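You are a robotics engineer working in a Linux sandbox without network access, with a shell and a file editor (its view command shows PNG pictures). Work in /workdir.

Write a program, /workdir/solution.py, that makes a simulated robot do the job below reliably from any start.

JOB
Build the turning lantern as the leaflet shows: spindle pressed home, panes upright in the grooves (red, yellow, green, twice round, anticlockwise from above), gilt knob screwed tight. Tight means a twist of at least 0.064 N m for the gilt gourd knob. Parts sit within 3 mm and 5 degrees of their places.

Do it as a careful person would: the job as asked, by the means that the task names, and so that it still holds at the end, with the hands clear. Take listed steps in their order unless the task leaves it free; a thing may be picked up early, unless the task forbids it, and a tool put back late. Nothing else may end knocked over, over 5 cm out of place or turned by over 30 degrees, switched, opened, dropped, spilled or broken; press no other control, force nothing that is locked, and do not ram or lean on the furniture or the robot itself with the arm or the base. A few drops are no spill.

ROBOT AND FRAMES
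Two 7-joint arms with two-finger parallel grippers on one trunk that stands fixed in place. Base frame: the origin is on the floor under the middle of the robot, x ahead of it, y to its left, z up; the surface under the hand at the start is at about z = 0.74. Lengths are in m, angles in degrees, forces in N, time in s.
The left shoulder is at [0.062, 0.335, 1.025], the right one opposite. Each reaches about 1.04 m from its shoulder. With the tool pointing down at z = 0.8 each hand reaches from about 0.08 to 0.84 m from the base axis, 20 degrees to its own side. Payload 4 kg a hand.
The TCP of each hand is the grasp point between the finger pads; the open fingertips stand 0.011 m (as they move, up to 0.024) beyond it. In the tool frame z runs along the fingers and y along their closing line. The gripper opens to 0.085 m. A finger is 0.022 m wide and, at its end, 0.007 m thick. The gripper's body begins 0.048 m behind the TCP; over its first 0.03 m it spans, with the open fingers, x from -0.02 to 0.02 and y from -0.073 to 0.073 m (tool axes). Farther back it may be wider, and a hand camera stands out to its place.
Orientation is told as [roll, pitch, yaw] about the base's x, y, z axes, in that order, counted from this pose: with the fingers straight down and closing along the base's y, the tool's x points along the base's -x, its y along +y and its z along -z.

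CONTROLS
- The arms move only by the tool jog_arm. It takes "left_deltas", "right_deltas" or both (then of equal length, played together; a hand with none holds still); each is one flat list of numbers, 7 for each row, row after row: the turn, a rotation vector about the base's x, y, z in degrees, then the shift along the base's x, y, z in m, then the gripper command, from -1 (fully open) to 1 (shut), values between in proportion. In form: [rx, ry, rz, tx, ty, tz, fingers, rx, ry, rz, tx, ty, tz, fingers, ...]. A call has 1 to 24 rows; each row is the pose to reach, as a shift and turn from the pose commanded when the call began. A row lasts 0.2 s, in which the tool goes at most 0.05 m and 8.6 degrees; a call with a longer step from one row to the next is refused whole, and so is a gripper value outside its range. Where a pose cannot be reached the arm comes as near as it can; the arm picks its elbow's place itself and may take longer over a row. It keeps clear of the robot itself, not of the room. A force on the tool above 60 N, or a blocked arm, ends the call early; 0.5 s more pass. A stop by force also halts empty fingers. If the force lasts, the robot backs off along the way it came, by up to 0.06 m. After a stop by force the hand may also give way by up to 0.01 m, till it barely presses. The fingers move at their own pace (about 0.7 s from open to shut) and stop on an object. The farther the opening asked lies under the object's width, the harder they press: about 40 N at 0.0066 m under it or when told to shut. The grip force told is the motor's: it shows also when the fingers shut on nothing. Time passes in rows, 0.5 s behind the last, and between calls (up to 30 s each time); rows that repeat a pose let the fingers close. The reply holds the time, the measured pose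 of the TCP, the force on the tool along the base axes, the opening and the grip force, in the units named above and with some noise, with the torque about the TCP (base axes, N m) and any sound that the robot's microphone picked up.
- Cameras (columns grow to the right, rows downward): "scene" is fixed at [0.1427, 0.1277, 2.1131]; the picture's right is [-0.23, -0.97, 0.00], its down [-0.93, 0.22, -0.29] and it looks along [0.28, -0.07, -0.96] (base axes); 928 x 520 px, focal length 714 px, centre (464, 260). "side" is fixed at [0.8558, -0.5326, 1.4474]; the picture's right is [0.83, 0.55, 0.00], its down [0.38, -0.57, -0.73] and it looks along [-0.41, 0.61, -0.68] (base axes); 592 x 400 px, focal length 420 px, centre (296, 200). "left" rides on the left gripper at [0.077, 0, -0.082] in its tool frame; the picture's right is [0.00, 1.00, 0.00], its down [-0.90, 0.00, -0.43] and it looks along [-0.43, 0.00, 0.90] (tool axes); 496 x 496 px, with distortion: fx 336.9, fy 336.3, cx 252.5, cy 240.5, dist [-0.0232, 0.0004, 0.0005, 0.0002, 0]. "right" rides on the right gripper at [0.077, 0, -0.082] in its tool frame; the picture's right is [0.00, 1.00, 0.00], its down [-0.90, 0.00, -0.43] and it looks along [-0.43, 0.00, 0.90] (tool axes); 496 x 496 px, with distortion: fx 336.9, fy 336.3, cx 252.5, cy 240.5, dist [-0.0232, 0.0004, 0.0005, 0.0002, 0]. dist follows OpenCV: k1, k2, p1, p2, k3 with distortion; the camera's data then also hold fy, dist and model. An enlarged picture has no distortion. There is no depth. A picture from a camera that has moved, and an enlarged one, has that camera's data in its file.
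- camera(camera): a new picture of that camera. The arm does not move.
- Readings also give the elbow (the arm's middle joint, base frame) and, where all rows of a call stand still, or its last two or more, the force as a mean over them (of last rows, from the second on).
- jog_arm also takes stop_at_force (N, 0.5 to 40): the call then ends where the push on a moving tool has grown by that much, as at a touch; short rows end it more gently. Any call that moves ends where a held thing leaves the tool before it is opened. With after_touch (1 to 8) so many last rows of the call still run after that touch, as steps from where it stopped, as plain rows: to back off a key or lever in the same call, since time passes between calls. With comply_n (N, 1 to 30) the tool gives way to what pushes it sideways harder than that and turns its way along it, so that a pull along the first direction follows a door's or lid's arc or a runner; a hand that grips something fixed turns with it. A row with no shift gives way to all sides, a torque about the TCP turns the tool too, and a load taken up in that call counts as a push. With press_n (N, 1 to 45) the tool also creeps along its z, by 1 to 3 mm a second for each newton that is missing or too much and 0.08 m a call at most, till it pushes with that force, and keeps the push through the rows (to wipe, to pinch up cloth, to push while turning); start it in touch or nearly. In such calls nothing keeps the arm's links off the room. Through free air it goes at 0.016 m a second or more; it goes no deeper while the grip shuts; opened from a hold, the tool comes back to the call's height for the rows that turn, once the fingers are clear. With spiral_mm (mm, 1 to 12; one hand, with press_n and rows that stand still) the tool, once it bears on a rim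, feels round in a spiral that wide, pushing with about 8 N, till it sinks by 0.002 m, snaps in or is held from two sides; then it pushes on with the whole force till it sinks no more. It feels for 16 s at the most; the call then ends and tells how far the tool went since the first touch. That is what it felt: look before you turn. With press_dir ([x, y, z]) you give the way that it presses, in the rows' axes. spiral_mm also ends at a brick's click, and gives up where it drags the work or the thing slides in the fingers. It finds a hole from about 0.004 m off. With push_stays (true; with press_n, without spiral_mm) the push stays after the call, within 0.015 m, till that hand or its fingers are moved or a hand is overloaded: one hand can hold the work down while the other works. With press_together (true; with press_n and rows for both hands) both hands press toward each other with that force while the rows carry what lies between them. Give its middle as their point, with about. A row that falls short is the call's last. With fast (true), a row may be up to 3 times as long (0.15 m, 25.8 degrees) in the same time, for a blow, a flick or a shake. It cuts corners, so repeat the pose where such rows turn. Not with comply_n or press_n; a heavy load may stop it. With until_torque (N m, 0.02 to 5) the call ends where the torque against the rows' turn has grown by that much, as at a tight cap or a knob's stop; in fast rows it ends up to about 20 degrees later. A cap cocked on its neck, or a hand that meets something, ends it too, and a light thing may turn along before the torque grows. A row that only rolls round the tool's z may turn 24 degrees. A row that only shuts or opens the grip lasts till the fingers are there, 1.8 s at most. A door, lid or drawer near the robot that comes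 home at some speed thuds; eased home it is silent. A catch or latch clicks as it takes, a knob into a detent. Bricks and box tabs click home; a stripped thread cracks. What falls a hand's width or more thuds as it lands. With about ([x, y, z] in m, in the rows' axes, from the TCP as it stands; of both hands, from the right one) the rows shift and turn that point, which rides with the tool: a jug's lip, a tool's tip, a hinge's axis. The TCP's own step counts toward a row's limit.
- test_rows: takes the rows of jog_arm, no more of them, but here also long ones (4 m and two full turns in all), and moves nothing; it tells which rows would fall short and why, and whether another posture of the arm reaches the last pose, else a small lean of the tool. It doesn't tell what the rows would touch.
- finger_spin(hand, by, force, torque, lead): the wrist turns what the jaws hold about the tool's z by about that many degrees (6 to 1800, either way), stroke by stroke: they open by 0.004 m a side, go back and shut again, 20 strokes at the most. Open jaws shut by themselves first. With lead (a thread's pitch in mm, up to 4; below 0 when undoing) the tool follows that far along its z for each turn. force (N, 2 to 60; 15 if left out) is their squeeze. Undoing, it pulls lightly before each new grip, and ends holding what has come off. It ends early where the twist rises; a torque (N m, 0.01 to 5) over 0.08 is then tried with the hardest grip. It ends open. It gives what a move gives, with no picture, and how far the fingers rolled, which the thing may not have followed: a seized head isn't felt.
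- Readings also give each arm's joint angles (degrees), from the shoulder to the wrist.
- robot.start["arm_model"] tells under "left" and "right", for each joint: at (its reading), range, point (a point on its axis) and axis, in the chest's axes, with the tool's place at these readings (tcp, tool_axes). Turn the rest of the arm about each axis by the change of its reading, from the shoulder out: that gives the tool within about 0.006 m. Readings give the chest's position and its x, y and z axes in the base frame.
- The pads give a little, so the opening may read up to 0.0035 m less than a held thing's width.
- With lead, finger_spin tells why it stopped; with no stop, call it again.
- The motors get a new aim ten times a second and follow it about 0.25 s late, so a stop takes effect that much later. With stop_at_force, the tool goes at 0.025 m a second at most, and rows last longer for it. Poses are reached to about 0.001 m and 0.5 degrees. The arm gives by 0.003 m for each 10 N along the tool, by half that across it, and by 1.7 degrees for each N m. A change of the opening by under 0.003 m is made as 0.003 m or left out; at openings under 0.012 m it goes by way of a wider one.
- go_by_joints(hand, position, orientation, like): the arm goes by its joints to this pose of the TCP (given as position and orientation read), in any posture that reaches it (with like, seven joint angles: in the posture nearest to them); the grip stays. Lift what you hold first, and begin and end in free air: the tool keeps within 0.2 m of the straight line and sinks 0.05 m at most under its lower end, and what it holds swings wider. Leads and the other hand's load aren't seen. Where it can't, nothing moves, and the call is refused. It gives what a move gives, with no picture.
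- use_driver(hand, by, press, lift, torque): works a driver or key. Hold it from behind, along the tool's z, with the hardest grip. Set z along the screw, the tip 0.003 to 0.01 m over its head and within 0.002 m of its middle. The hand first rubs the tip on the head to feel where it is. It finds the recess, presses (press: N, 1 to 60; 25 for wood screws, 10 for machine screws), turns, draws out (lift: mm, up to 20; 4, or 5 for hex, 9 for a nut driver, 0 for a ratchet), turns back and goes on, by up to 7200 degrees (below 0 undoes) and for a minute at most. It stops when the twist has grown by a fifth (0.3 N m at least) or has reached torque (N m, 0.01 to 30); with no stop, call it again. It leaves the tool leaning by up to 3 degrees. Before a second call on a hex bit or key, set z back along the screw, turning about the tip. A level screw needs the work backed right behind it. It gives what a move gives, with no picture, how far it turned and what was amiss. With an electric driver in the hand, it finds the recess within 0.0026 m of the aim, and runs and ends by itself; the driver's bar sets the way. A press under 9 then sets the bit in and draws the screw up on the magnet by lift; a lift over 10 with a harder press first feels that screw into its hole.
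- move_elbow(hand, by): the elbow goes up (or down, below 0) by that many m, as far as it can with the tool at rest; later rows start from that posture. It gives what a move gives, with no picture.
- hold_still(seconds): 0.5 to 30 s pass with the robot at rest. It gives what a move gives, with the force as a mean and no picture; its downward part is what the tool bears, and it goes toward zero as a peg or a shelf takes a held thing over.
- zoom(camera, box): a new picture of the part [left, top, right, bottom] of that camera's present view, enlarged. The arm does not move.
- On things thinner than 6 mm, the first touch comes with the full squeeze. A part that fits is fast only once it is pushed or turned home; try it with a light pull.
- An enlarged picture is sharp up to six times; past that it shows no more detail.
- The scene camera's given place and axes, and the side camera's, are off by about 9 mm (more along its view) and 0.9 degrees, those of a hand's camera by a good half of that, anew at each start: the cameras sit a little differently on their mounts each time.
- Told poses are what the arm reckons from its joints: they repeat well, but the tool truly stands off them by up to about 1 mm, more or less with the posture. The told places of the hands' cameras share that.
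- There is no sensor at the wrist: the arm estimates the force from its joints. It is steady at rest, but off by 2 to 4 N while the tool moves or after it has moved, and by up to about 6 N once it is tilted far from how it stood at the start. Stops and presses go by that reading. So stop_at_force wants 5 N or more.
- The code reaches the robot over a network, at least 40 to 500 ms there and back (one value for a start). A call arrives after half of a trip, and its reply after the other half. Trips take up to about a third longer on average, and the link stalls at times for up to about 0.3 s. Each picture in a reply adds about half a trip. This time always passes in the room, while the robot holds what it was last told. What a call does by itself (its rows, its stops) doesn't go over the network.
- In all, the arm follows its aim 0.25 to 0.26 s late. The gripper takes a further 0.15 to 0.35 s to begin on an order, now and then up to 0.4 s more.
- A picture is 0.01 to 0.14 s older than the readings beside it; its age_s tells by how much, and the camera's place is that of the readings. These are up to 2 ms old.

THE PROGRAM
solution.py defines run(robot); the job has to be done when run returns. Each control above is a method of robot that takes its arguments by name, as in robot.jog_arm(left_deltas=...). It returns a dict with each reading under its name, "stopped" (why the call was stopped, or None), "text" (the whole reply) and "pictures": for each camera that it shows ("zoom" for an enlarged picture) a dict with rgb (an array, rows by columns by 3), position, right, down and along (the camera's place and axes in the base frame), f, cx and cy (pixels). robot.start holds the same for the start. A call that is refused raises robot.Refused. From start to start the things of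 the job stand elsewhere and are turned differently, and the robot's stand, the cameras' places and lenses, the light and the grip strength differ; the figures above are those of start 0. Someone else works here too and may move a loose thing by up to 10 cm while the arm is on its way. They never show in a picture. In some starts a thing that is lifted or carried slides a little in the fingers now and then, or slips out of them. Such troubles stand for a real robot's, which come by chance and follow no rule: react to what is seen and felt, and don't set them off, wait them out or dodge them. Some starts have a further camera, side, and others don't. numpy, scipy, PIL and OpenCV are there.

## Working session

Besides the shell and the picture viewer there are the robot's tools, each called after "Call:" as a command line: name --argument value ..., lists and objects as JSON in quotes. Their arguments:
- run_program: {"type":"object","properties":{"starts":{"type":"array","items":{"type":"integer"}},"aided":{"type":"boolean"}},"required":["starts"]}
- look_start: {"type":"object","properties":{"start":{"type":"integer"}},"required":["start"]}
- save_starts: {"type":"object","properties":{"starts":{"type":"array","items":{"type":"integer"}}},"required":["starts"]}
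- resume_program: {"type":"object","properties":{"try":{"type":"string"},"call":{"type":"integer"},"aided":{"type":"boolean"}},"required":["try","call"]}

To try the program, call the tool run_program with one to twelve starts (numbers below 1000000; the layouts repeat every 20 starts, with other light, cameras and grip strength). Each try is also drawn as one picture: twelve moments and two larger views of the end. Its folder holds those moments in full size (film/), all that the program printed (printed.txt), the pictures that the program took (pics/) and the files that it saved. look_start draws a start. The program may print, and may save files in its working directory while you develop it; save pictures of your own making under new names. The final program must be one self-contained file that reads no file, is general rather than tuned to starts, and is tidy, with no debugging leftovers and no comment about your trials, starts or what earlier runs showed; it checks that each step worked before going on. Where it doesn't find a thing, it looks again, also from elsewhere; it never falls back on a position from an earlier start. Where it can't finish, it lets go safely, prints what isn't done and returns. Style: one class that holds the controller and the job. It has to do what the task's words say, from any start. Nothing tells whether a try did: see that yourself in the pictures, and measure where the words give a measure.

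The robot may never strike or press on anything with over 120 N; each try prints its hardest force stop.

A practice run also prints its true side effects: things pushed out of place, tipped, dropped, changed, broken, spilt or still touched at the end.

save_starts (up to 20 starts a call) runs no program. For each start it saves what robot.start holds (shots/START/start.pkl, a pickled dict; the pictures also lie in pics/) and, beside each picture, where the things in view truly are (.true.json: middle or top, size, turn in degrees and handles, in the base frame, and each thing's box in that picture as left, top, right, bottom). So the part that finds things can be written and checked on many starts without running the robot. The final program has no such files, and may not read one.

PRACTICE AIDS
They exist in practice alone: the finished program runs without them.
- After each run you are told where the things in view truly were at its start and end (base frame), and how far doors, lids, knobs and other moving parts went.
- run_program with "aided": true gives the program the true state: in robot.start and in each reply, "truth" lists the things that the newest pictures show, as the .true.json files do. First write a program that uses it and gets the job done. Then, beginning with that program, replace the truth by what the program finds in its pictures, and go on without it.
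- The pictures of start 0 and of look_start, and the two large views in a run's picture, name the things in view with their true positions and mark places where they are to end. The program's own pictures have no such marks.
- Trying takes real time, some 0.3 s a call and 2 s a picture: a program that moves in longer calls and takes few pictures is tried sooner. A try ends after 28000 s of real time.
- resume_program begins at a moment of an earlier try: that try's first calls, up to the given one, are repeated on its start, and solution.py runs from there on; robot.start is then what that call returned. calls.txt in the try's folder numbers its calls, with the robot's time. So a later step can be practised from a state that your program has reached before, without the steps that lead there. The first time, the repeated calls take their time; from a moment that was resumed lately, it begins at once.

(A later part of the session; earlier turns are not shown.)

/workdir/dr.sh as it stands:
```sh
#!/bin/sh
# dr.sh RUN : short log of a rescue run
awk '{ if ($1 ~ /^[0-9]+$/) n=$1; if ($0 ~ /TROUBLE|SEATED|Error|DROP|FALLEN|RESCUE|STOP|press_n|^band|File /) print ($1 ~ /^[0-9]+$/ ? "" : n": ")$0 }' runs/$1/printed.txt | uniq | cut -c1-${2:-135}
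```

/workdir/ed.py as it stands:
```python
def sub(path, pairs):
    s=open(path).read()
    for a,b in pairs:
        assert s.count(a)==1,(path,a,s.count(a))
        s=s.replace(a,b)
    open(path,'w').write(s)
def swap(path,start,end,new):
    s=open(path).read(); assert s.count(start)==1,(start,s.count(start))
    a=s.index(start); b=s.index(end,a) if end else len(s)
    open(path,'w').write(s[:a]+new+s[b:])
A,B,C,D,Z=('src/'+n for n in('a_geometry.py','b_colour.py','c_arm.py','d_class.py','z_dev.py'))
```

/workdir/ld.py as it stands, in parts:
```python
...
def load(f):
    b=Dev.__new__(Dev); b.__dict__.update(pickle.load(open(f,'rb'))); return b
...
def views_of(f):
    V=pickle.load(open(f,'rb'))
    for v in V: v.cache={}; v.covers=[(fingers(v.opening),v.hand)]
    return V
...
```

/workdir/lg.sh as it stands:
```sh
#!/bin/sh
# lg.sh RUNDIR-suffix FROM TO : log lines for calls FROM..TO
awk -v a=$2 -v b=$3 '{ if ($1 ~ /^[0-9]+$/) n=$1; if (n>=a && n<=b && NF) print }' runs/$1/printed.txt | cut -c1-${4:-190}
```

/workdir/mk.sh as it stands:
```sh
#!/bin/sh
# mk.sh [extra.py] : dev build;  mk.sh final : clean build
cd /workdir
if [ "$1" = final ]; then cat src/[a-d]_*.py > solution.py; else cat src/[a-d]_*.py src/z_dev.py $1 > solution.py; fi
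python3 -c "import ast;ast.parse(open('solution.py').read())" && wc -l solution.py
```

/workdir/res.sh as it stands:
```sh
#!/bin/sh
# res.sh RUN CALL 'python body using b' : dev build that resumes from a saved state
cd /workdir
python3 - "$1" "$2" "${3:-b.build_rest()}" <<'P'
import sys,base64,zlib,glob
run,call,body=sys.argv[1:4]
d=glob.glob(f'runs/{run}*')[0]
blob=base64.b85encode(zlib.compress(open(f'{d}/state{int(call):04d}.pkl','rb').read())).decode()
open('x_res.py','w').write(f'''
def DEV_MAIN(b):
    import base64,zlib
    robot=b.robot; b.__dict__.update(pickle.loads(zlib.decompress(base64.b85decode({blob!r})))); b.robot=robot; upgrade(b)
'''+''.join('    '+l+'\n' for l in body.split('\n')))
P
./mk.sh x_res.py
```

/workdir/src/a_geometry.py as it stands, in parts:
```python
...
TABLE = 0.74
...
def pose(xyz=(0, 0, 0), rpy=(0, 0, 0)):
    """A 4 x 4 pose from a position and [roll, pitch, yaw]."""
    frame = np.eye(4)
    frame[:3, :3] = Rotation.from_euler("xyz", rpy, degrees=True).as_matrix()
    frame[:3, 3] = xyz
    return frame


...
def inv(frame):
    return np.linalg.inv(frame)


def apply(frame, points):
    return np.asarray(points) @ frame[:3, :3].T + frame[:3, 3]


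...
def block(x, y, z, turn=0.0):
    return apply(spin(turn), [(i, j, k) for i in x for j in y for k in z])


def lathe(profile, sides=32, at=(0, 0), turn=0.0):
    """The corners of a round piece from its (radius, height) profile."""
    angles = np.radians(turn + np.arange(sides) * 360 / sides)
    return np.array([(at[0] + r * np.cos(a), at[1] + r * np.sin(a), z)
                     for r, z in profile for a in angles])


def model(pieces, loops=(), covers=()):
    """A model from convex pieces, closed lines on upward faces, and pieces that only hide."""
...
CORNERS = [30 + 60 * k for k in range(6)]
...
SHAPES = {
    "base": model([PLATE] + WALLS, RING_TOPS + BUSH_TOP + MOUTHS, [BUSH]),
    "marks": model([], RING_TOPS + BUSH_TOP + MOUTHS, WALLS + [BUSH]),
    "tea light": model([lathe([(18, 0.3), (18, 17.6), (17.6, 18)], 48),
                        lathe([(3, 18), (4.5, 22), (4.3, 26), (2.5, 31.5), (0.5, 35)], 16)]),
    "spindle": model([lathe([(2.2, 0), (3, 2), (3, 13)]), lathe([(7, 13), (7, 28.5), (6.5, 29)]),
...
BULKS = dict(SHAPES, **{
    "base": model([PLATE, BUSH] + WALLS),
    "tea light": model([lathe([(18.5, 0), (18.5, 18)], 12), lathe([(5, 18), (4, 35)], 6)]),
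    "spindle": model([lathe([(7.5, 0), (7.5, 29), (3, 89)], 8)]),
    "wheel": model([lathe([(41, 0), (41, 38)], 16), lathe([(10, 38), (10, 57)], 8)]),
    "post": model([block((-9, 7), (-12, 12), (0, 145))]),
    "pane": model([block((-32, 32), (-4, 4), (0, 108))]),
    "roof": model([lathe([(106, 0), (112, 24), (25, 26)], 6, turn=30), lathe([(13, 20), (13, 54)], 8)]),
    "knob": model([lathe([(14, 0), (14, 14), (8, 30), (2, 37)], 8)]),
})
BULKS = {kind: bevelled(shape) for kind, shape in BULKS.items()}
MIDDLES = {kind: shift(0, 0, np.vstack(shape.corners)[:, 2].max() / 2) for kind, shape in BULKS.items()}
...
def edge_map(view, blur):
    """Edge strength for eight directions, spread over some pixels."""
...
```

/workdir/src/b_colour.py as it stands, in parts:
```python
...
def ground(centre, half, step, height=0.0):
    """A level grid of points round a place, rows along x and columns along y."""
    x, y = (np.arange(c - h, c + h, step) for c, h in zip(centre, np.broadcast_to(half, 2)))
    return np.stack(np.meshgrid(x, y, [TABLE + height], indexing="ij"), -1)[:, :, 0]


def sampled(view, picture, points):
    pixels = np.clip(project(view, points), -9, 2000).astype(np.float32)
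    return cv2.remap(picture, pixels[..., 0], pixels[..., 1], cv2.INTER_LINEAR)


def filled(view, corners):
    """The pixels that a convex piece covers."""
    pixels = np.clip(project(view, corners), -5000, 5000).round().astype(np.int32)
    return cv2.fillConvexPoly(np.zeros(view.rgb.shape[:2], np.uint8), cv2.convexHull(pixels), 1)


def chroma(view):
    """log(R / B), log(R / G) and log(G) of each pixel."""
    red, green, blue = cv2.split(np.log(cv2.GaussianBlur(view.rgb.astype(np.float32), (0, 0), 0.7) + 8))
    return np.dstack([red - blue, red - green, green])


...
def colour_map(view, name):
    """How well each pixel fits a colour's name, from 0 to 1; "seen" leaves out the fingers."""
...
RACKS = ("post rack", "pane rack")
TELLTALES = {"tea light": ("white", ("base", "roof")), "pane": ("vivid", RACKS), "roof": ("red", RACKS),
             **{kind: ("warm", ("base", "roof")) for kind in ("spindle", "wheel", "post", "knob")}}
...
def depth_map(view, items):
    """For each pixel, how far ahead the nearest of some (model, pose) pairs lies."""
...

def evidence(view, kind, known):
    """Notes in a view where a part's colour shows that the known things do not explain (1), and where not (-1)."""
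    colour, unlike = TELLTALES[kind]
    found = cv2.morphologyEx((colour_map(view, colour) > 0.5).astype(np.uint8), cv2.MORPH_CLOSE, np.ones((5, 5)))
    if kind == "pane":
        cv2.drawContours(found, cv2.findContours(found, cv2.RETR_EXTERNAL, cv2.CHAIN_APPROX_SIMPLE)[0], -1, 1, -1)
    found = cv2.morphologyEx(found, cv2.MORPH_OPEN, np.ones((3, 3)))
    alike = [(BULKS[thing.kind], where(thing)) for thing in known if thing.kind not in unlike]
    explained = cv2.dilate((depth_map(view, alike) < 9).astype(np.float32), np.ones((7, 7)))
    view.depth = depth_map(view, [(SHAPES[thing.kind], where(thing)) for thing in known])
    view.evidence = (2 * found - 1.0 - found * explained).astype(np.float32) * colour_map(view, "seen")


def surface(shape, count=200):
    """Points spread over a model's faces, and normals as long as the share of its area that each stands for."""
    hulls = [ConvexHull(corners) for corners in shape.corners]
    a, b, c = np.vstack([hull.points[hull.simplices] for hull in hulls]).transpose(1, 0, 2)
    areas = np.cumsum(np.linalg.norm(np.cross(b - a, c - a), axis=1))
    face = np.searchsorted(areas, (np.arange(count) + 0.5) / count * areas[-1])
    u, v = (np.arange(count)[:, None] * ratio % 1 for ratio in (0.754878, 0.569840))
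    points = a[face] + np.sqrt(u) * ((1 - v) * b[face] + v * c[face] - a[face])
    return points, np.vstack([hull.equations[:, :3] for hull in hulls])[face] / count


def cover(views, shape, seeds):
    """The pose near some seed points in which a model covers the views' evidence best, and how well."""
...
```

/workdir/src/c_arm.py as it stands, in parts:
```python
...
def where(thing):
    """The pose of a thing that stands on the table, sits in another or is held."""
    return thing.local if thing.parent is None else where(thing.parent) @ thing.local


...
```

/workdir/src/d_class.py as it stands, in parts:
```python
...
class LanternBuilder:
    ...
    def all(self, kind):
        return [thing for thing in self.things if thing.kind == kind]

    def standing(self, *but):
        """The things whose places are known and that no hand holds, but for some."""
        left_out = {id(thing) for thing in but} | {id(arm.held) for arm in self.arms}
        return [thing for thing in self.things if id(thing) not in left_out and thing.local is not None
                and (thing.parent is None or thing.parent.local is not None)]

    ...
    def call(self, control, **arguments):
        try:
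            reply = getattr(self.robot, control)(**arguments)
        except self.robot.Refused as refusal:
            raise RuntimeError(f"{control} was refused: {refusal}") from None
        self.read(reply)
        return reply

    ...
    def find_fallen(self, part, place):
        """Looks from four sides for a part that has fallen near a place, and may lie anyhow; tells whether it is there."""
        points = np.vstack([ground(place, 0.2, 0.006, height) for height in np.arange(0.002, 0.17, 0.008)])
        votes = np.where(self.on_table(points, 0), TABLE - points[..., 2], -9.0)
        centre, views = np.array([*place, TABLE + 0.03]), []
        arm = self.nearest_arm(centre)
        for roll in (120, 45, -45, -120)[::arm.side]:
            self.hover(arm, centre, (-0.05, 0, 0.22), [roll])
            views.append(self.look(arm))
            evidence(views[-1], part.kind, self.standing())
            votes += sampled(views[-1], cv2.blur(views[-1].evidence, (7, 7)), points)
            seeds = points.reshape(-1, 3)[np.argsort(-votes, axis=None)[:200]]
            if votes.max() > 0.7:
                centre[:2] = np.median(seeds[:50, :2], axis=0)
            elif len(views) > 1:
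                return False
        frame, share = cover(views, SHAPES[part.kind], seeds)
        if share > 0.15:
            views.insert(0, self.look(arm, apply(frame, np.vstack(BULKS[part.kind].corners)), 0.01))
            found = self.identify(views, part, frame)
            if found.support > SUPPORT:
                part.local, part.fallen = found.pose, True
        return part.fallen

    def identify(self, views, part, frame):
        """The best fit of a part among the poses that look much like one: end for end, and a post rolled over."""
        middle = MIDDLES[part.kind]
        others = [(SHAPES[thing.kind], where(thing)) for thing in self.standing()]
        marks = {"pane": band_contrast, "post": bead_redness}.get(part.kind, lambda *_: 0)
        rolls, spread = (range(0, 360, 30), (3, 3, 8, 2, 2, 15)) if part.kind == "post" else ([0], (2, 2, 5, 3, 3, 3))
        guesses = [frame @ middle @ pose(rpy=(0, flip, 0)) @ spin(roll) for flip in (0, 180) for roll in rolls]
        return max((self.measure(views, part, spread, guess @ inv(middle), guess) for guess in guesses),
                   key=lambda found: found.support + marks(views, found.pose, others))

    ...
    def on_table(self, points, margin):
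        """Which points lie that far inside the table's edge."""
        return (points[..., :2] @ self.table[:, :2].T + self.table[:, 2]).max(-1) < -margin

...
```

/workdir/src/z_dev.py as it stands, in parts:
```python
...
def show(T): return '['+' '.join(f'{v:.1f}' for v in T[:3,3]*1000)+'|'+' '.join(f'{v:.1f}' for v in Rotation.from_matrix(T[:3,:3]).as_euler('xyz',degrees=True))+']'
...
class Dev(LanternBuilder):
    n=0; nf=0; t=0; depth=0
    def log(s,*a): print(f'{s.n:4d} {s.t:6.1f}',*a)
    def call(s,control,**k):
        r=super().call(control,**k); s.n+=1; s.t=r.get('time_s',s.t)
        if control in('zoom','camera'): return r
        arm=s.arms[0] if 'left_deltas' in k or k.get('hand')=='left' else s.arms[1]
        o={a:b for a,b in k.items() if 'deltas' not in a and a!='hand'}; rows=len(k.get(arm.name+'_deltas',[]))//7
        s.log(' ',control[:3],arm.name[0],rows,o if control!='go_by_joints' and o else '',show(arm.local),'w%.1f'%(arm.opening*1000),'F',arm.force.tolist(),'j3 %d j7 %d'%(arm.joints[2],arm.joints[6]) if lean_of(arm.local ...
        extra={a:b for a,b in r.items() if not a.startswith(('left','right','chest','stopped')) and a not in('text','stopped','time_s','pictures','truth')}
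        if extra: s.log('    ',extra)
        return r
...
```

```bash
cd /workdir && ./res.sh 025_start43 116 "b.drops=[(-150,-50,60,5,8),(-16,0,12,3,-6),(25,-25,130,6,3),(-80,-130,140,-8,5),(10,-20,30,8,0),(0,20,20,-6,6)]; b.complete('post')" && sed -i 's/FALLEN|RESCUE/FALLEN|RESCUE|COVER|^share/' dr.sh
```

```text
2088 solution.py
```

Call:
resume_program --try "025_start43" --call 116

```text
start 43: the program ran to its end; ended at 2214 s after 730 calls; force stops 0; side effects: none; picture: runs/026_start43/film.png
truly, at the start (base frame, m): lantern base middle [0.62, -0.031, 0.758], turned -108.0 degrees; battery tea light middle [0.676, 0.161, 0.757], turned 159.0 degrees; battery tea light middle [0.461, 0.055, 0.757], turned -71.0 degrees; battery tea light middle [0.403, -0.296, 0.757], turned 113.0 degrees; paper carp wheel middle [0.4, -0.079, 0.768], turned 59.0 degrees; grooved lantern post middle [0.624, 0.37, 0.818], turned -102.0 degrees; grooved lantern post middle [0.612, 0.316, 0.818], turned -102.0 degrees; grooved lantern post middle [0.601, 0.263, 0.818], turned -102.0 degrees; grooved lantern post middle [0.682, 0.357, 0.818], turned -102.0 degrees; grooved lantern post middle [0.671, 0.304, 0.818], turned -102.0 degrees; grooved lantern post middle [0.659, 0.25, 0.818], turned -102.0 degrees; red lantern pane middle [0.552, -0.235, 0.798], turned -93.0 degrees; yellow lantern pane middle [0.548, -0.331, 0.798], turned -93.0 degrees; green lantern pane middle [0.607, -0.237, 0.798], turned -93.0 degrees; red lantern pane middle [0.603, -0.333, 0.798], turned -93.0 degrees; yellow lantern pane middle [0.662, -0.24, 0.798], turned -93.0 degrees
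truly, at the end (base frame, m): lantern base middle [0.551, -0.022, 0.758], turned -108.0 degrees; battery tea light middle [0.529, -0.042, 0.772], turned 144.0 degrees; battery tea light middle [0.544, 0.006, 0.772], turned -17.0 degrees; battery tea light middle [0.58, -0.032, 0.772], turned 172.0 degrees; paper carp wheel middle [0.551, -0.022, 0.829], turned 55.0 degrees; grooved lantern post middle [0.502, 0.032, 0.829], turned 132.0 degrees; grooved lantern post middle [0.677, 0.395, 0.773], turned 57.0 degrees; grooved lantern post middle [0.481, 0.285, 0.754], turned -67.0 degrees; grooved lantern post middle [0.682, 0.357, 0.818], turned -102.0 degrees; grooved lantern post middle [0.671, 0.304, 0.818], turned -102.0 degrees; grooved lantern post middle [0.659, 0.25, 0.818], turned -102.0 degrees; red lantern pane middle [0.552, -0.235, 0.798], turned -93.0 degrees; yellow lantern pane middle [0.548, -0.331, 0.798], turned -93.0 degrees; green lantern pane middle [0.607, -0.237, 0.798], turned -93.0 degrees; red lantern pane middle [0.603, -0.333, 0.798], turned -93.0 degrees; yellow lantern pane middle [0.662, -0.24, 0.798], turned -93.0 degrees
```

```bash
cd /workdir && ./dr.sh 026_start43 170 | head -90
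```

```text
 123  267.2 DEV DROP post -150 -50 60 5 8
 125  271.2 TROUBLE the post slipped out of the fingers @ lose < follow < move < lift < fetch < install < install
135: share 1.35
 137  296.0 COVER [478.9 283.4 753.4|100.2 -76.3 -58.4]
 137  296.0 FALLEN True post None [481.4 284.9 755.0|-71.1 -74.5 -66.9]
 137  296.0 RESCUE -9.22 left w22.1  [15.2 4.5 68.0|-165.0 -90.0 0.0] lean 30
 143  324.9 DEV DROP post -16 0 12 3 -6
 145  328.1 TROUBLE the post slipped out of the fingers @ lose < follow < move < lift < fetch < install < install
156: share 1.34
 158  354.2 COVER [479.4 283.6 753.5|106.0 -80.1 -64.8]
 158  354.2 FALLEN True post None [481.3 284.8 755.3|-70.9 -74.9 -67.2]
168: share 1.31
 170  391.2 COVER [549.3 499.7 749.6|86.8 -89.6 155.7]
 170  391.2 FALLEN True post None [549.4 501.3 744.4|89.2 77.2 152.0]
 170  391.2 RESCUE -9.20 left w22.1  [15.2 4.5 68.0|-165.0 -90.0 0.0] lean 30
 170  391.2 RESCUE 2.41 left w22.1  [-19.8 4.9 32.0|-15.0 -90.0 0.0] lean 2
 197  463.9 SEATED post 0
208: share 1.34
 210  487.7 COVER [479.1 283.5 753.8|106.9 -79.3 -65.7]
 210  487.7 FALLEN True post None [481.6 284.8 755.1|-70.8 -74.5 -67.2]
 210  487.7 RESCUE -9.23 left w22.1  [15.2 4.5 68.0|-165.0 -90.0 0.0] lean 30
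 216  512.4 DEV DROP post 25 -25 130 6 3
 218  516.2 TROUBLE the post slipped out of the fingers @ lose < follow < move < lift < fetch < install < install
228: share 1.34
 230  540.7 COVER [478.8 283.5 753.2|100.3 -77.3 -59.5]
 230  540.7 FALLEN True post None [481.3 284.7 755.1|-70.8 -74.9 -67.3]
240: share 0.29
 242  576.4 COVER [681.8 412.9 778.5|64.7 2.9 -41.9]
 242  576.4 FALLEN False post None [0.63955511 0.27386283]
 250  609.7 FALLEN False post None (0.35, -0.45)
258: share 0.02
 259  628.4 FALLEN False post None (0.62, -0.45)
267: share 0.30
 269  648.6 COVER [319.4 -31.6 916.8|6.1 -41.7 -101.0]
 269  648.6 FALLEN False post None (0.35, -0.15)
277: share 0.19
 279  671.6 COVER [808.6 10.5 818.1|12.9 -9.9 -178.2]
 279  671.6 FALLEN False post None (0.62, -0.15)
288: share 0.36
 290  702.6 COVER [289.4 422.5 843.2|-49.7 -49.5 -70.4]
 290  702.6 FALLEN False post None (0.35, 0.15)
298: share 0.30
 300  731.3 COVER [406.9 394.1 815.7|83.5 -39.3 -71.1]
 300  731.3 FALLEN False post None (0.62, 0.15)
308: share 0.34
 310  756.6 COVER [440.2 674.1 829.6|-45.0 -38.1 -105.3]
 310  756.6 FALLEN False post None (0.35, 0.45)
318: share 0.57
 320  784.7 COVER [772.4 666.6 803.1|-87.1 -44.1 -102.5]
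 320  784.7 FALLEN False post None (0.62, 0.45)
 320  784.7 TROUBLE the post is not found @ seek < next_part < install < install
331: share 1.34
 333  816.0 COVER [477.6 282.5 752.2|-38.8 -86.7 -100.5]
 333  816.0 FALLEN True post None [481.4 284.8 755.1|-71.1 -74.3 -66.9]
343: share 0.27
 345  850.5 COVER [679.3 421.8 775.3|14.7 -63.5 22.8]
 345  850.5 FALLEN False post None [0.63955511 0.27386283]
354: share 0.13
 355  886.3 FALLEN False post None (0.35, -0.45)
363: share 0.03
 364  908.0 FALLEN False post None (0.62, -0.45)
372: share 0.29
 374  928.4 COVER [321.6 -31.9 915.8|169.7 -40.1 -75.7]
 374  928.4 FALLEN False post None (0.35, -0.15)
382: share 0.16
 384  951.6 COVER [809.7 9.5 817.5|10.5 -10.7 -176.8]
 384  951.6 FALLEN False post None (0.62, -0.15)
393: share 0.36
 395  983.2 COVER [287.4 424.0 833.5|124.3 -45.7 -61.8]
 395  983.2 FALLEN False post None (0.35, 0.15)
403: share 0.34
 405 1012.7 COVER [537.2 399.7 831.1|89.0 -25.6 -67.6]
 405 1012.7 FALLEN False post None (0.62, 0.15)
413: share 0.33
 415 1037.8 COVER [453.1 690.9 816.0|-55.3 32.6 76.8]
 415 1037.8 FALLEN False post None (0.35, 0.45)
423: share 0.58
 425 1066.9 COVER [786.0 663.6 806.0|-88.0 -42.9 -105.0]
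 425 1066.9 FALLEN False post None (0.62, 0.45)
 425 1066.9 TROUBLE the post is not found @ seek < next_part < install < install
436: share 1.34
 438 1099.5 COVER [479.2 283.6 754.2|110.8 -80.0 -69.5]
 438 1099.5 FALLEN True post None [481.7 284.8 754.9|-69.9 -75.0 -68.2]
448: share 0.30
 450 1135.9 COVER [681.1 415.1 779.3|66.4 4.8 -45.8]
 450 1135.9 FALLEN False post None [0.63955511 0.27386283]
459: share 0.18
 461 1173.1 COVER [323.7 -331.8 956.7|-5.0 -26.7 -71.0]
 461 1173.1 FALLEN False post None (0.35, -0.45)
469: share 0.03
```

```bash
cd /workdir && ls runs/026_start43/cover*.jpg | wc -l; python3 - <<'EOF'
import cv2,numpy as np
a=cv2.imread('runs/026_start43/cover1.jpg'); b=cv2.imread('runs/026_start43/cover6.jpg')
cv2.imwrite('/tmp/m.png',cv2.resize(np.vstack([a[:496],b]),None,fx=.85,fy=.85,interpolation=cv2.INTER_AREA))
EOF
./lg.sh 026_start43 137 137 130 | head -60 | paste - - | awk '{print $3,$5,$6,$7,$8,$9,$(NF-5),$(NF-4),$(NF-3),$(NF-1),$NF}' | head -30
```

```text
62
COVER 283.4 753.4|100.2 -76.3 -58.4] 137 -2.5, -1.4] sup n1367 t0.6
137 fit#58 post [539.5 335.9 761.7|109.4 -2.6, -30.9] sup n1372 t0.4
137 fit#59 post [541.7 332.8 756.3|-92.2 0.2, 14.1] sup n1898 t0.5
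137 fit#60 post [535.4 340.6 756.5|-92.9 -0.2, -2.0] sup n1893 t0.6
137 fit#61 post [539.9 335.4 754.7|-92.6 -0.7, -15.9] sup n1992 t0.6
137 fit#62 post [539.0 336.7 756.1|-93.8 0.6, -16.5] sup n2016 t0.6
137 fit#63 post [539.6 335.9 756.4|-95.5 0.6, -19.8] sup n2197 t0.6
137 fit#64 post [538.7 337.0 757.5|98.5 0.8, 6.0] sup n2290 t0.7
137 fit#65 post [539.1 336.3 757.7|93.4 0.0, 6.2] sup n1973 t0.6
137 fit#66 post [537.6 337.1 762.2|93.0 0.0, 6.2] sup n2025 t0.6
137 fit#67 post [537.8 338.3 755.8|94.5 -0.6, 17.5] sup n1946 t0.6
137 fit#68 post [539.5 335.9 761.5|108.7 -2.3, 28.8] sup n1416 t0.5
137 fit#69 post [427.3 236.9 748.6|82.8 -1.5, 19.5] sup n2193 t0.4
137 fit#70 post [427.1 237.6 746.6|84.8 -1.3, 15.9] sup n2019 t0.4
137 fit#71 post [426.9 237.5 748.3|85.0 -0.9, -7.1] sup n2017 t0.4
137 fit#72 post [423.7 241.2 749.1|86.6 0.3, 2.3] sup n1890 t0.4
137 fit#73 post [427.4 236.9 747.7|67.6 1.6, 36.4] sup n1608 t0.4
137 fit#74 post [427.2 237.1 748.7|-70.7 2.7, 31.1] sup n1363 t0.3
137 fit#75 post [427.2 237.1 748.7|-71.1 2.6, 1.5] sup n1361 t0.3
137 fit#76 post [427.2 237.1 748.7|-71.1 2.3, -28.8] sup n1410 t0.3
137 fit#77 post [426.0 238.5 748.2|-86.2 0.1, -22.5] sup n1883 t0.4
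137 fit#78 post [426.8 237.3 748.3|-85.4 -0.7, 16.6] sup n2006 t0.4
137 fit#79 post [427.0 237.0 750.2|-84.6 -1.2, -7.9] sup n2019 t0.4
137 fit#80 post [426.4 237.6 749.5|-80.6 -1.2, -6.6] sup n2295 t0.4
137 FALLEN True post None [481.4 None [481.4 284.9 -74.5 -66.9]
RESCUE left w22.1 [15.2 4.5 68.0|-165.0 4.5 68.0|-165.0 -90.0 lean 30
```

View /tmp/m.png

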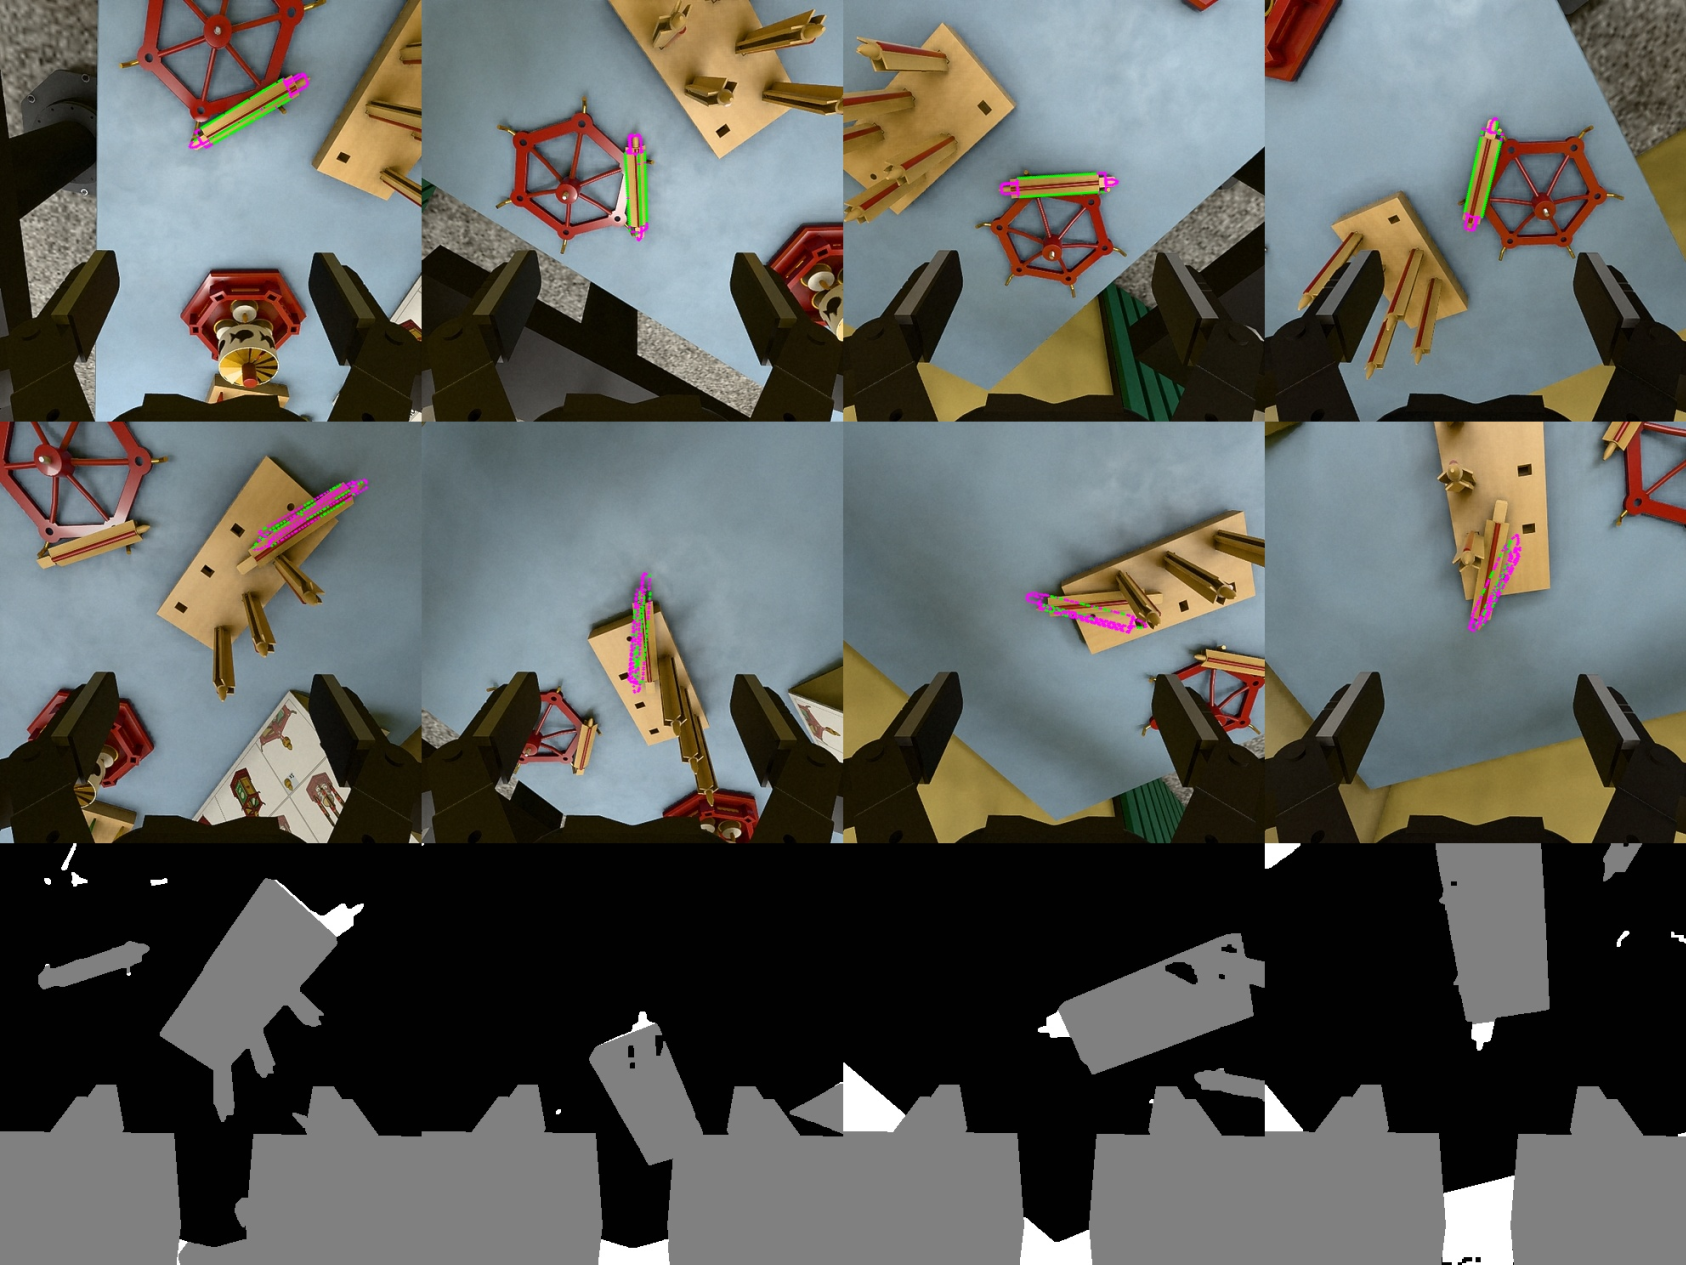

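```bash
cd /workdir && cat > e1.py <<'EOF'
from ed import *
swap(B,'def evidence(view','def surface(','''def evidence(view, kind, known, table):
    """Notes in a view where a part may show that the known things do not explain (1), and where it cannot (-1).

    It shows by its colour, and by its edges on the plain top of a rack of that colour.
    """
    colour, unlike = TELLTALES[kind]
    found = closed(colour_map(view, colour) > 0.5, 5)
    if kind == "pane":
        cv2.drawContours(found, cv2.findContours(found, cv2.RETR_EXTERNAL, cv2.CHAIN_APPROX_SIMPLE)[0], -1, 1, -1)
    found = cv2.morphologyEx(found, cv2.MORPH_OPEN, np.ones((3, 3)))
    rays = np.dstack([(np.indices(found.shape)[::-1].transpose(1, 2, 0) - view.centre) / view.f, np.ones(found.shape)])
    rays = rays @ view.frame[:3, :3].T
    ends = view.frame[:3, 3] + rays * (view.frame[2, 3] - TABLE) / np.maximum(-rays[..., 2:], 0.05)
    explained = (ends[..., :2] @ table[:, :2].T + table[:, 2]).max(2) > 0
    for thing in known:
        corners = apply(where(thing), np.vstack(BULKS[thing.kind].corners))
        if thing.kind not in unlike and apply(inv(view.frame), corners)[:, 2].max() > 0.02:
            mask = cv2.dilate(filled(view, corners), np.ones((7, 7))) > 0
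            if thing.kind in RACKS:
                top = cv2.erode(filled(view, corners[corners[:, 2] > TABLE + 0.01]), np.ones((11, 11))) > 0
                found[top], mask[top] = closed(edge_map(view, 1).max(0) > 0.3, 11)[top], False
            explained |= mask
    view.depth = depth_map(view, [(SHAPES[thing.kind], where(thing)) for thing in known])
    view.evidence = (2.0 * found - 1 - found * explained).astype(np.float32) * colour_map(view, "seen")


''')
sub(B,[('''def chroma(view):''','''def closed(mask, size):
    return cv2.morphologyEx(mask.astype(np.uint8), cv2.MORPH_CLOSE, np.ones((size, size)))


def chroma(view):''')])
sub(D,[('evidence(views[-1], part.kind, self.standing())','evidence(views[-1], part.kind, self.standing(), self.table)')])
sub(A,[('''    "roof": model([lathe([(106, 0), (112, 24), (25, 26)], 6, turn=30), lathe([(13, 20), (13, 54)], 8)]),
''','''    "roof": model([lathe([(13, 20), (13, 54)], 8)] + [piece for a in CORNERS for piece in (
        block((58, 74), (-48, 48), (0, 9), a + 30), block((85, 112), (-4, 4), (0, 24), a),
        np.vstack([block((12,), (-4, 4), (22, 40), a), block((75,), (-4, 4), (0, 14), a)]))]),
''')])
EOF
python3 e1.py && ./mk.sh && cat > t_ev.py <<'EOF'
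from ld import *
import os,time
run='runs/026_start43'; os.makedirs('/tmp/w',exist_ok=True)
def go(state,k):
    b=load(f'{run}/state{state:04d}.pkl'); V=views_of(f'{run}/views{k}.pkl'); b.things=[t for t in b.things]
    part=[t for t in b.all('post') if t.local is None][0]
    pts=np.vstack([ground(part.last[:2,3],0.2,0.006,h) for h in np.arange(0.002,0.17,0.008)])
    votes=np.where(b.on_table(pts,0),TABLE-pts[...,2],-9.)
    for v in V:
        evidence(v,'post',b.standing(),b.table); votes+=sampled(v,cv2.blur(v.evidence,(7,7)),pts)
    seeds=pts.reshape(-1,3)[np.argsort(-votes,axis=None)[:200]]
    os.chdir('/tmp/w'); fr,sh=S.cover(V,SHAPES['post'],seeds); b.log=lambda *a:None
    S.bead_redness=S._br
    f=b.identify(V,part,fr); print(show(fr@MIDDLES['post']),show(f.pose@MIDDLES['post']),f.support); os.chdir('/workdir')
go(242,6); go(345,16)
EOF
python3 t_ev.py; cp /tmp/w/cover1.jpg /tmp/m.jpg; python3 -c "
import cv2;a=cv2.imread('/tmp/m.jpg');cv2.imwrite('/tmp/m.png',cv2.resize(a,None,fx=.7,fy=.7,interpolation=cv2.INTER_AREA))"
```

```text
2102 solution.py
share 1.13
[672.2 397.1 770.5|126.6 -86.8 108.1] [675.5 396.0 772.0|-90.7 -63.8 -31.5] 0.46197895708329906
share 0.00
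[440.7 76.0 752.6|-89.2 -16.7 10.5] [440.7 76.0 752.6|-89.2 -16.7 10.5] 0.0
```

View /tmp/m.png

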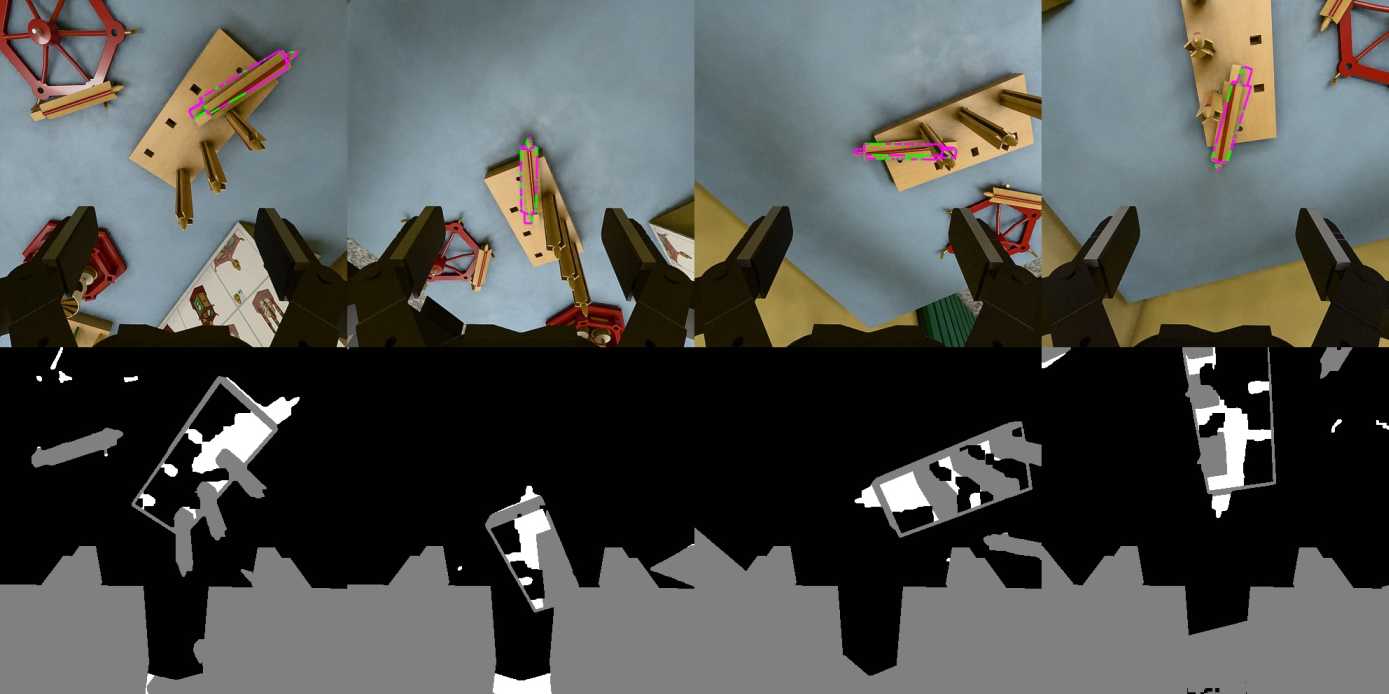

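```bash
cd /workdir && sed -i 's/(3, 3, 8, 2, 2, 15)/(4, 4, 8, 3, 3, 15)/' src/d_class.py && python3 - <<'EOF'
from ed import *
sub(Z,[("        r=super().call(control,**k); s.n+=1;","        if s.n>s.limit: raise KeyError('dev limit')\n        r=super().call(control,**k); s.n+=1;"),("    n=0; nf=0;","    limit=900; n=0; nf=0;")])
EOF
./res.sh 025_start43 116 "b.limit=520; b.drops=[(-150,-50,60,5,8),(-16,0,12,3,-6),(25,-25,130,6,3),(-80,-130,140,-8,5),(10,-20,30,8,0),(0,20,20,-6,6)]; b.complete('post')"
```

```text
2108 solution.py
```

Call:
resume_program --try "025_start43" --call 116

```text
start 43: the program ran to its end; ended at 1380 s after 405 calls; force stops 0; side effects: none; picture: runs/027_start43/film.png
truly, at the start (base frame, m): lantern base middle [0.62, -0.031, 0.758], turned -108.0 degrees; battery tea light middle [0.676, 0.161, 0.757], turned 159.0 degrees; battery tea light middle [0.461, 0.055, 0.757], turned -71.0 degrees; battery tea light middle [0.403, -0.296, 0.757], turned 113.0 degrees; paper carp wheel middle [0.4, -0.079, 0.768], turned 59.0 degrees; grooved lantern post middle [0.624, 0.37, 0.818], turned -102.0 degrees; grooved lantern post middle [0.612, 0.316, 0.818], turned -102.0 degrees; grooved lantern post middle [0.601, 0.263, 0.818], turned -102.0 degrees; grooved lantern post middle [0.682, 0.357, 0.818], turned -102.0 degrees; grooved lantern post middle [0.671, 0.304, 0.818], turned -102.0 degrees; grooved lantern post middle [0.659, 0.25, 0.818], turned -102.0 degrees; red lantern pane middle [0.552, -0.235, 0.798], turned -93.0 degrees; yellow lantern pane middle [0.548, -0.331, 0.798], turned -93.0 degrees; green lantern pane middle [0.607, -0.237, 0.798], turned -93.0 degrees; red lantern pane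 middle [0.603, -0.333, 0.798], turned -93.0 degrees; yellow lantern pane middle [0.662, -0.24, 0.798], turned -93.0 degrees
truly, at the end (base frame, m): lantern base middle [0.551, -0.022, 0.758], turned -108.0 degrees; battery tea light middle [0.529, -0.042, 0.772], turned 144.0 degrees; battery tea light middle [0.544, 0.006, 0.772], turned -17.0 degrees; battery tea light middle [0.58, -0.032, 0.772], turned 172.0 degrees; paper carp wheel middle [0.551, -0.022, 0.829], turned 55.0 degrees; grooved lantern post middle [0.599, -0.077, 0.828], turned -48.0 degrees; grooved lantern post middle [0.479, -0.037, 0.828], turned -168.0 degrees; grooved lantern post middle [0.502, 0.032, 0.828], turned 132.0 degrees; grooved lantern post middle [0.873, 0.387, 0.747], turned 161.0 degrees; grooved lantern post middle [0.575, 0.32, 0.767], turned -70.0 degrees; grooved lantern post middle [0.635, 0.033, 0.748], turned -143.0 degrees; red lantern pane middle [0.552, -0.235, 0.798], turned -93.0 degrees; yellow lantern pane middle [0.548, -0.331, 0.798], turned -93.0 degrees; green lantern pane middle [0.607, -0.237, 0.798], turned -93.0 degrees; red lantern pane middle [0.603, -0.333, 0.798], turned -93.0 degrees; yellow lantern pane middle [0.662, -0.24, 0.798], turned -93.0 degrees
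```

```bash
cd /workdir && ./dr.sh 027_start43 160 | grep -v '^[0-9]*: share\|COVER' | sed 's/  */ /g' | head -90
```

```text
 123 267.1 DEV DROP post -150 -50 60 5 8
 125 271.1 TROUBLE the post slipped out of the fingers @ lose < follow < move < lift < fetch < install < install
 137 296.3 FALLEN True post None [491.0 289.0 755.9|-50.8 -80.0 -82.8]
 137 296.3 RESCUE 1.66 left w22.9 [17.4 0.0 68.0|180.0 -90.0 0.0] lean 10
 163 366.5 SEATED post 0
 171 386.6 DEV DROP post -16 0 12 3 -6
 173 389.9 TROUBLE the post slipped out of the fingers @ lose < follow < move < lift < fetch < install < install
 186 416.6 FALLEN True post None [517.8 328.4 756.5|5.9 -81.9 -12.8]
 186 416.6 RESCUE 1.63 left w22.9 [16.3 0.0 37.9|0.0 -70.0 180.0] lean 12
 212 488.9 SEATED post 1
 220 510.6 DEV DROP post 25 -25 130 6 3
 222 514.4 TROUBLE the post slipped out of the fingers @ lose < follow < move < lift < fetch < install < install
 234 539.8 FALLEN True post None [656.9 466.0 760.7|-114.4 49.8 -50.0]
 234 539.8 RESCUE 2.22 left w19.7 [-17.2 -9.0 61.0|-180.0 -70.0 -150.0] lean 9
 260 612.5 SEATED post 3
 268 633.1 DEV DROP post -80 -130 140 -8 5
 270 637.5 TROUBLE the post slipped out of the fingers @ lose < follow < move < lift < fetch < install < install
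 281 657.4 FALLEN True post None [633.1 47.9 745.0|-106.4 89.7 -147.3]
 281 657.4 RESCUE -9.06 left w22.1 [-19.8 4.9 32.0|-165.0 90.0 0.0] lean 15
 288 688.4 DEV DROP post 10 -20 30 8 0
 290 691.9 TROUBLE the post slipped out of the fingers @ lose < follow < move < lift < fetch < install < install
 303 718.1 FALLEN True post None [633.2 47.7 745.6|-112.7 89.6 -153.5]
 315 757.4 FALLEN True post None [873.0 386.5 744.5|88.4 77.5 159.0]
 315 757.4 RESCUE -9.03 left w22.1 [-19.8 4.9 32.0|-165.0 90.0 0.0] lean 15
 315 757.4 RESCUE -7.91 left w22.1 [-19.8 4.9 68.0|-15.0 -90.0 0.0] lean 3
 321 781.4 DEV DROP post 0 20 20 -6 6
 323 784.8 TROUBLE the post slipped out of the fingers @ lose < follow < move < lift < fetch < install < install
 336 811.0 FALLEN True post None [633.0 48.1 744.8|-122.3 89.8 -163.2]
 348 849.2 FALLEN True post None [582.9 319.7 764.4|101.6 53.5 -81.5]
 360 883.4 FALLEN True post None [872.8 386.5 745.1|88.6 76.2 159.3]
 360 883.4 RESCUE -9.08 left w22.9 [-20.2 0.0 68.0|-180.0 90.0 0.0] lean 0
 360 883.4 RESCUE -8.73 left w19.7 [-18.2 9.6 32.0|-30.0 -90.0 0.0] lean 9
 360 883.4 RESCUE -7.91 left w22.1 [-19.8 4.9 68.0|-15.0 -90.0 0.0] lean 1
 360 883.4 RESCUE -9.08 left w22.9 [-20.2 0.0 68.0|-180.0 90.0 0.0] lean 0
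 363 904.7 jog l 9 {'press_n': 8} [656.9 67.6 765.9|0.2 25.4 90.2] w0.0 F [-4.9, -1.4, 8.8] [28, 63, 33, 69, -63, 65, 113] 
 376 929.4 FALLEN True post None [629.6 39.7 746.0|-87.9 76.4 -136.2]
 376 929.4 RESCUE -9.13 left w22.9 [-20.2 0.0 50.0|-180.0 90.0 0.0] lean 14
 378 951.6 jog l 15 {'stop_at_force': 6} [634.2 52.3 777.1|0.2 25.1 75.3] w0.0 F [0.4, 0.6, 2.3] [36, 69, 53, 65, -75, 83, 125] STOP row 15 (left hand): the
 379 954.1 jog l 9 {'press_n': 8} [658.0 60.2 765.8|0.3 25.2 75.2] w0.0 F [-4.1, 0.8, 7.8] [32, 72, 52, 58, -75, 84, 123] 
 392 978.2 FALLEN True post None [633.9 40.7 745.1|-90.1 80.2 -135.6]
 392 978.2 RESCUE -9.19 left w22.9 [-20.2 0.0 32.0|-180.0 90.0 0.0] lean 10
 394 1000.9 jog l 15 {'stop_at_force': 6} [638.8 51.9 777.0|-0.2 25.2 74.8] w0.0 F [1.5, 2.0, 0.1] [35, 69, 54, 64, -75, 84, 125] STOP row 13 (left hand): th
 395 1003.4 jog l 9 {'press_n': 8} [656.9 64.4 765.9|-0.1 25.5 74.8] w0.0 F [-3.3, -0.6, 9.3] [32, 72, 53, 59, -75, 84, 124] 
 408 1027.7 FALLEN True post None [631.1 36.6 745.9|-87.1 76.3 -135.8]
 408 1027.7 RESCUE -9.15 left w22.9 [-20.2 0.0 50.0|-180.0 90.0 0.0] lean 14
 410 1050.3 jog l 16 {'stop_at_force': 6} [634.9 49.5 777.3|0.2 25.1 75.3] w0.0 F [-0.2, 1.1, 1.7] [36, 69, 53, 64, -74, 83, 124] STOP row 14 (left hand): th
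 411 1052.8 jog l 9 {'press_n': 8} [653.0 62.1 765.9|0.2 25.2 75.2] w0.0 F [-2.3, 0.6, 6.9] [32, 71, 52, 60, -74, 84, 124] 
 424 1077.0 FALLEN True post None [630.3 36.4 745.4|-91.7 67.3 -140.1]
 424 1077.0 RESCUE -9.22 left w22.1 [-19.8 -4.9 50.0|165.0 90.0 0.0] lean 8
 426 1099.9 jog l 15 {'stop_at_force': 6} [636.1 47.6 777.0|0.2 25.1 75.0] w0.0 F [1.3, 1.4, 0.1] [37, 70, 56, 64, -77, 85, 125] STOP row 14 (left hand): the
 427 1102.4 jog l 9 {'press_n': 8} [653.3 59.6 765.9|0.2 25.0 74.9] w0.0 F [-3.6, 0.5, 8.1] [34, 72, 55, 59, -77, 85, 124] 
 440 1126.7 FALLEN True post None [629.7 36.2 746.7|-88.7 60.4 -135.3]
 440 1126.7 TROUBLE the fingers cannot get at the post @ rescue < fetch < install < install
 453 1166.2 FALLEN True post None [630.0 36.2 746.4|-89.5 60.5 -135.8]
 465 1204.8 FALLEN True post None [579.1 320.8 761.5|107.8 53.0 -77.8]
 477 1239.3 FALLEN True post None [873.2 386.8 743.9|88.4 76.5 159.0]
 477 1239.3 RESCUE -9.08 left w22.1 [-19.8 -4.9 50.0|165.0 90.0 0.0] lean 15
 477 1239.3 RESCUE -8.78 left w19.7 [-17.2 9.0 25.0|180.0 -70.0 150.0] lean 11
 477 1239.3 RESCUE -7.91 left w22.1 [-19.8 4.9 68.0|-15.0 -90.0 0.0] lean 2
 477 1239.3 RESCUE -9.08 left w22.1 [-19.8 -4.9 50.0|165.0 90.0 0.0] lean 15
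 479 1258.1 jog l 15 {'stop_at_force': 6} [632.9 49.6 776.7|-0.1 25.1 90.1] w0.0 F [1.0, -0.1, 1.1] [36, 63, 46, 75, -72, 70, 116] STOP row 14 (left hand): t
 480 1260.6 jog l 9 {'press_n': 8} [657.4 57.1 765.8|0.0 25.3 90.1] w0.0 F [-3.4, 1.0, 6.5] [33, 66, 45, 69, -72, 72, 114] 
 493 1284.8 FALLEN True post None [632.9 35.7 746.2|-90.8 68.2 -141.6]
 493 1284.8 RESCUE -9.16 left w22.1 [-19.8 -4.9 32.0|165.0 90.0 0.0] lean 7
 495 1307.4 jog l 15 {'stop_at_force': 6} [638.4 46.7 777.1|0.1 24.9 75.1] w0.0 F [0.4, 1.5, 2.1] [37, 70, 57, 63, -77, 85, 124] STOP row 14 (left hand): the
 496 1309.9 jog l 9 {'press_n': 8} [656.6 59.7 765.9|0.2 25.1 75.0] w0.0 F [-3.9, 0.3, 8.1] [33, 73, 56, 58, -77, 86, 124] 
 509 1334.1 FALLEN True post None [633.6 36.3 744.3|89.8 84.8 42.5]
 509 1334.1 RESCUE -9.23 left w22.1 [-19.8 4.9 32.0|-165.0 90.0 0.0] lean 10
 511 1356.3 jog l 15 {'stop_at_force': 6} [633.1 49.6 776.9|0.1 25.0 90.0] w0.0 F [1.2, 2.2, 1.4] [41, 68, 59, 75, -82, 79, 118] STOP row 12 (left hand): the
 512 1358.8 jog l 9 {'press_n': 8} [657.7 56.1 765.7|0.2 25.2 89.9] w0.0 F [-3.7, 0.5, 7.1] [37, 71, 58, 68, -82, 80, 116] 
521: File "solution.py", line 2087, in run
521: File "solution.py", line 2108, in DEV_MAIN
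521: File "solution.py", line 2058, in complete
521: File "solution.py", line 2048, in persist
521: File "solution.py", line 1965, in persist
521: File "solution.py", line 2045, in logged
521: File "solution.py", line 2042, in install
521: File "solution.py", line 1943, in install
521: File "solution.py", line 1740, in fetch
521: File "solution.py", line 1635, in rescue
521: File "solution.py", line 1346, in seek
521: File "solution.py", line 2073, in find_fallen
521: r=super().find_fallen(part,place); s.log('FALLEN',r,part.kind,part.colour,show(where(part)@MIDDLES[part.kind]) if r else place); s.save(); return r
521: File "solution.py", line 1374, in find_fallen
521: File "solution.py", line 2034, in look
521: File "solution.py", line 1131, in look
521: File "solution.py", line 2013, in call
521: if s.n>s.limit: raise KeyError('dev limit')
521: KeyError: 'dev limit'
```

```bash
cd /workdir && grep -a -c share runs/027_start43/printed.txt; python3 -c "
import cv2,numpy as np
r=[cv2.imread(f'runs/027_start43/cover{k}.jpg')[:496] for k in (7,8)]
cv2.imwrite('/tmp/m.png',cv2.resize(np.vstack(r),None,fx=.7,fy=.7,interpolation=cv2.INTER_AREA))"
```

```text
19
```

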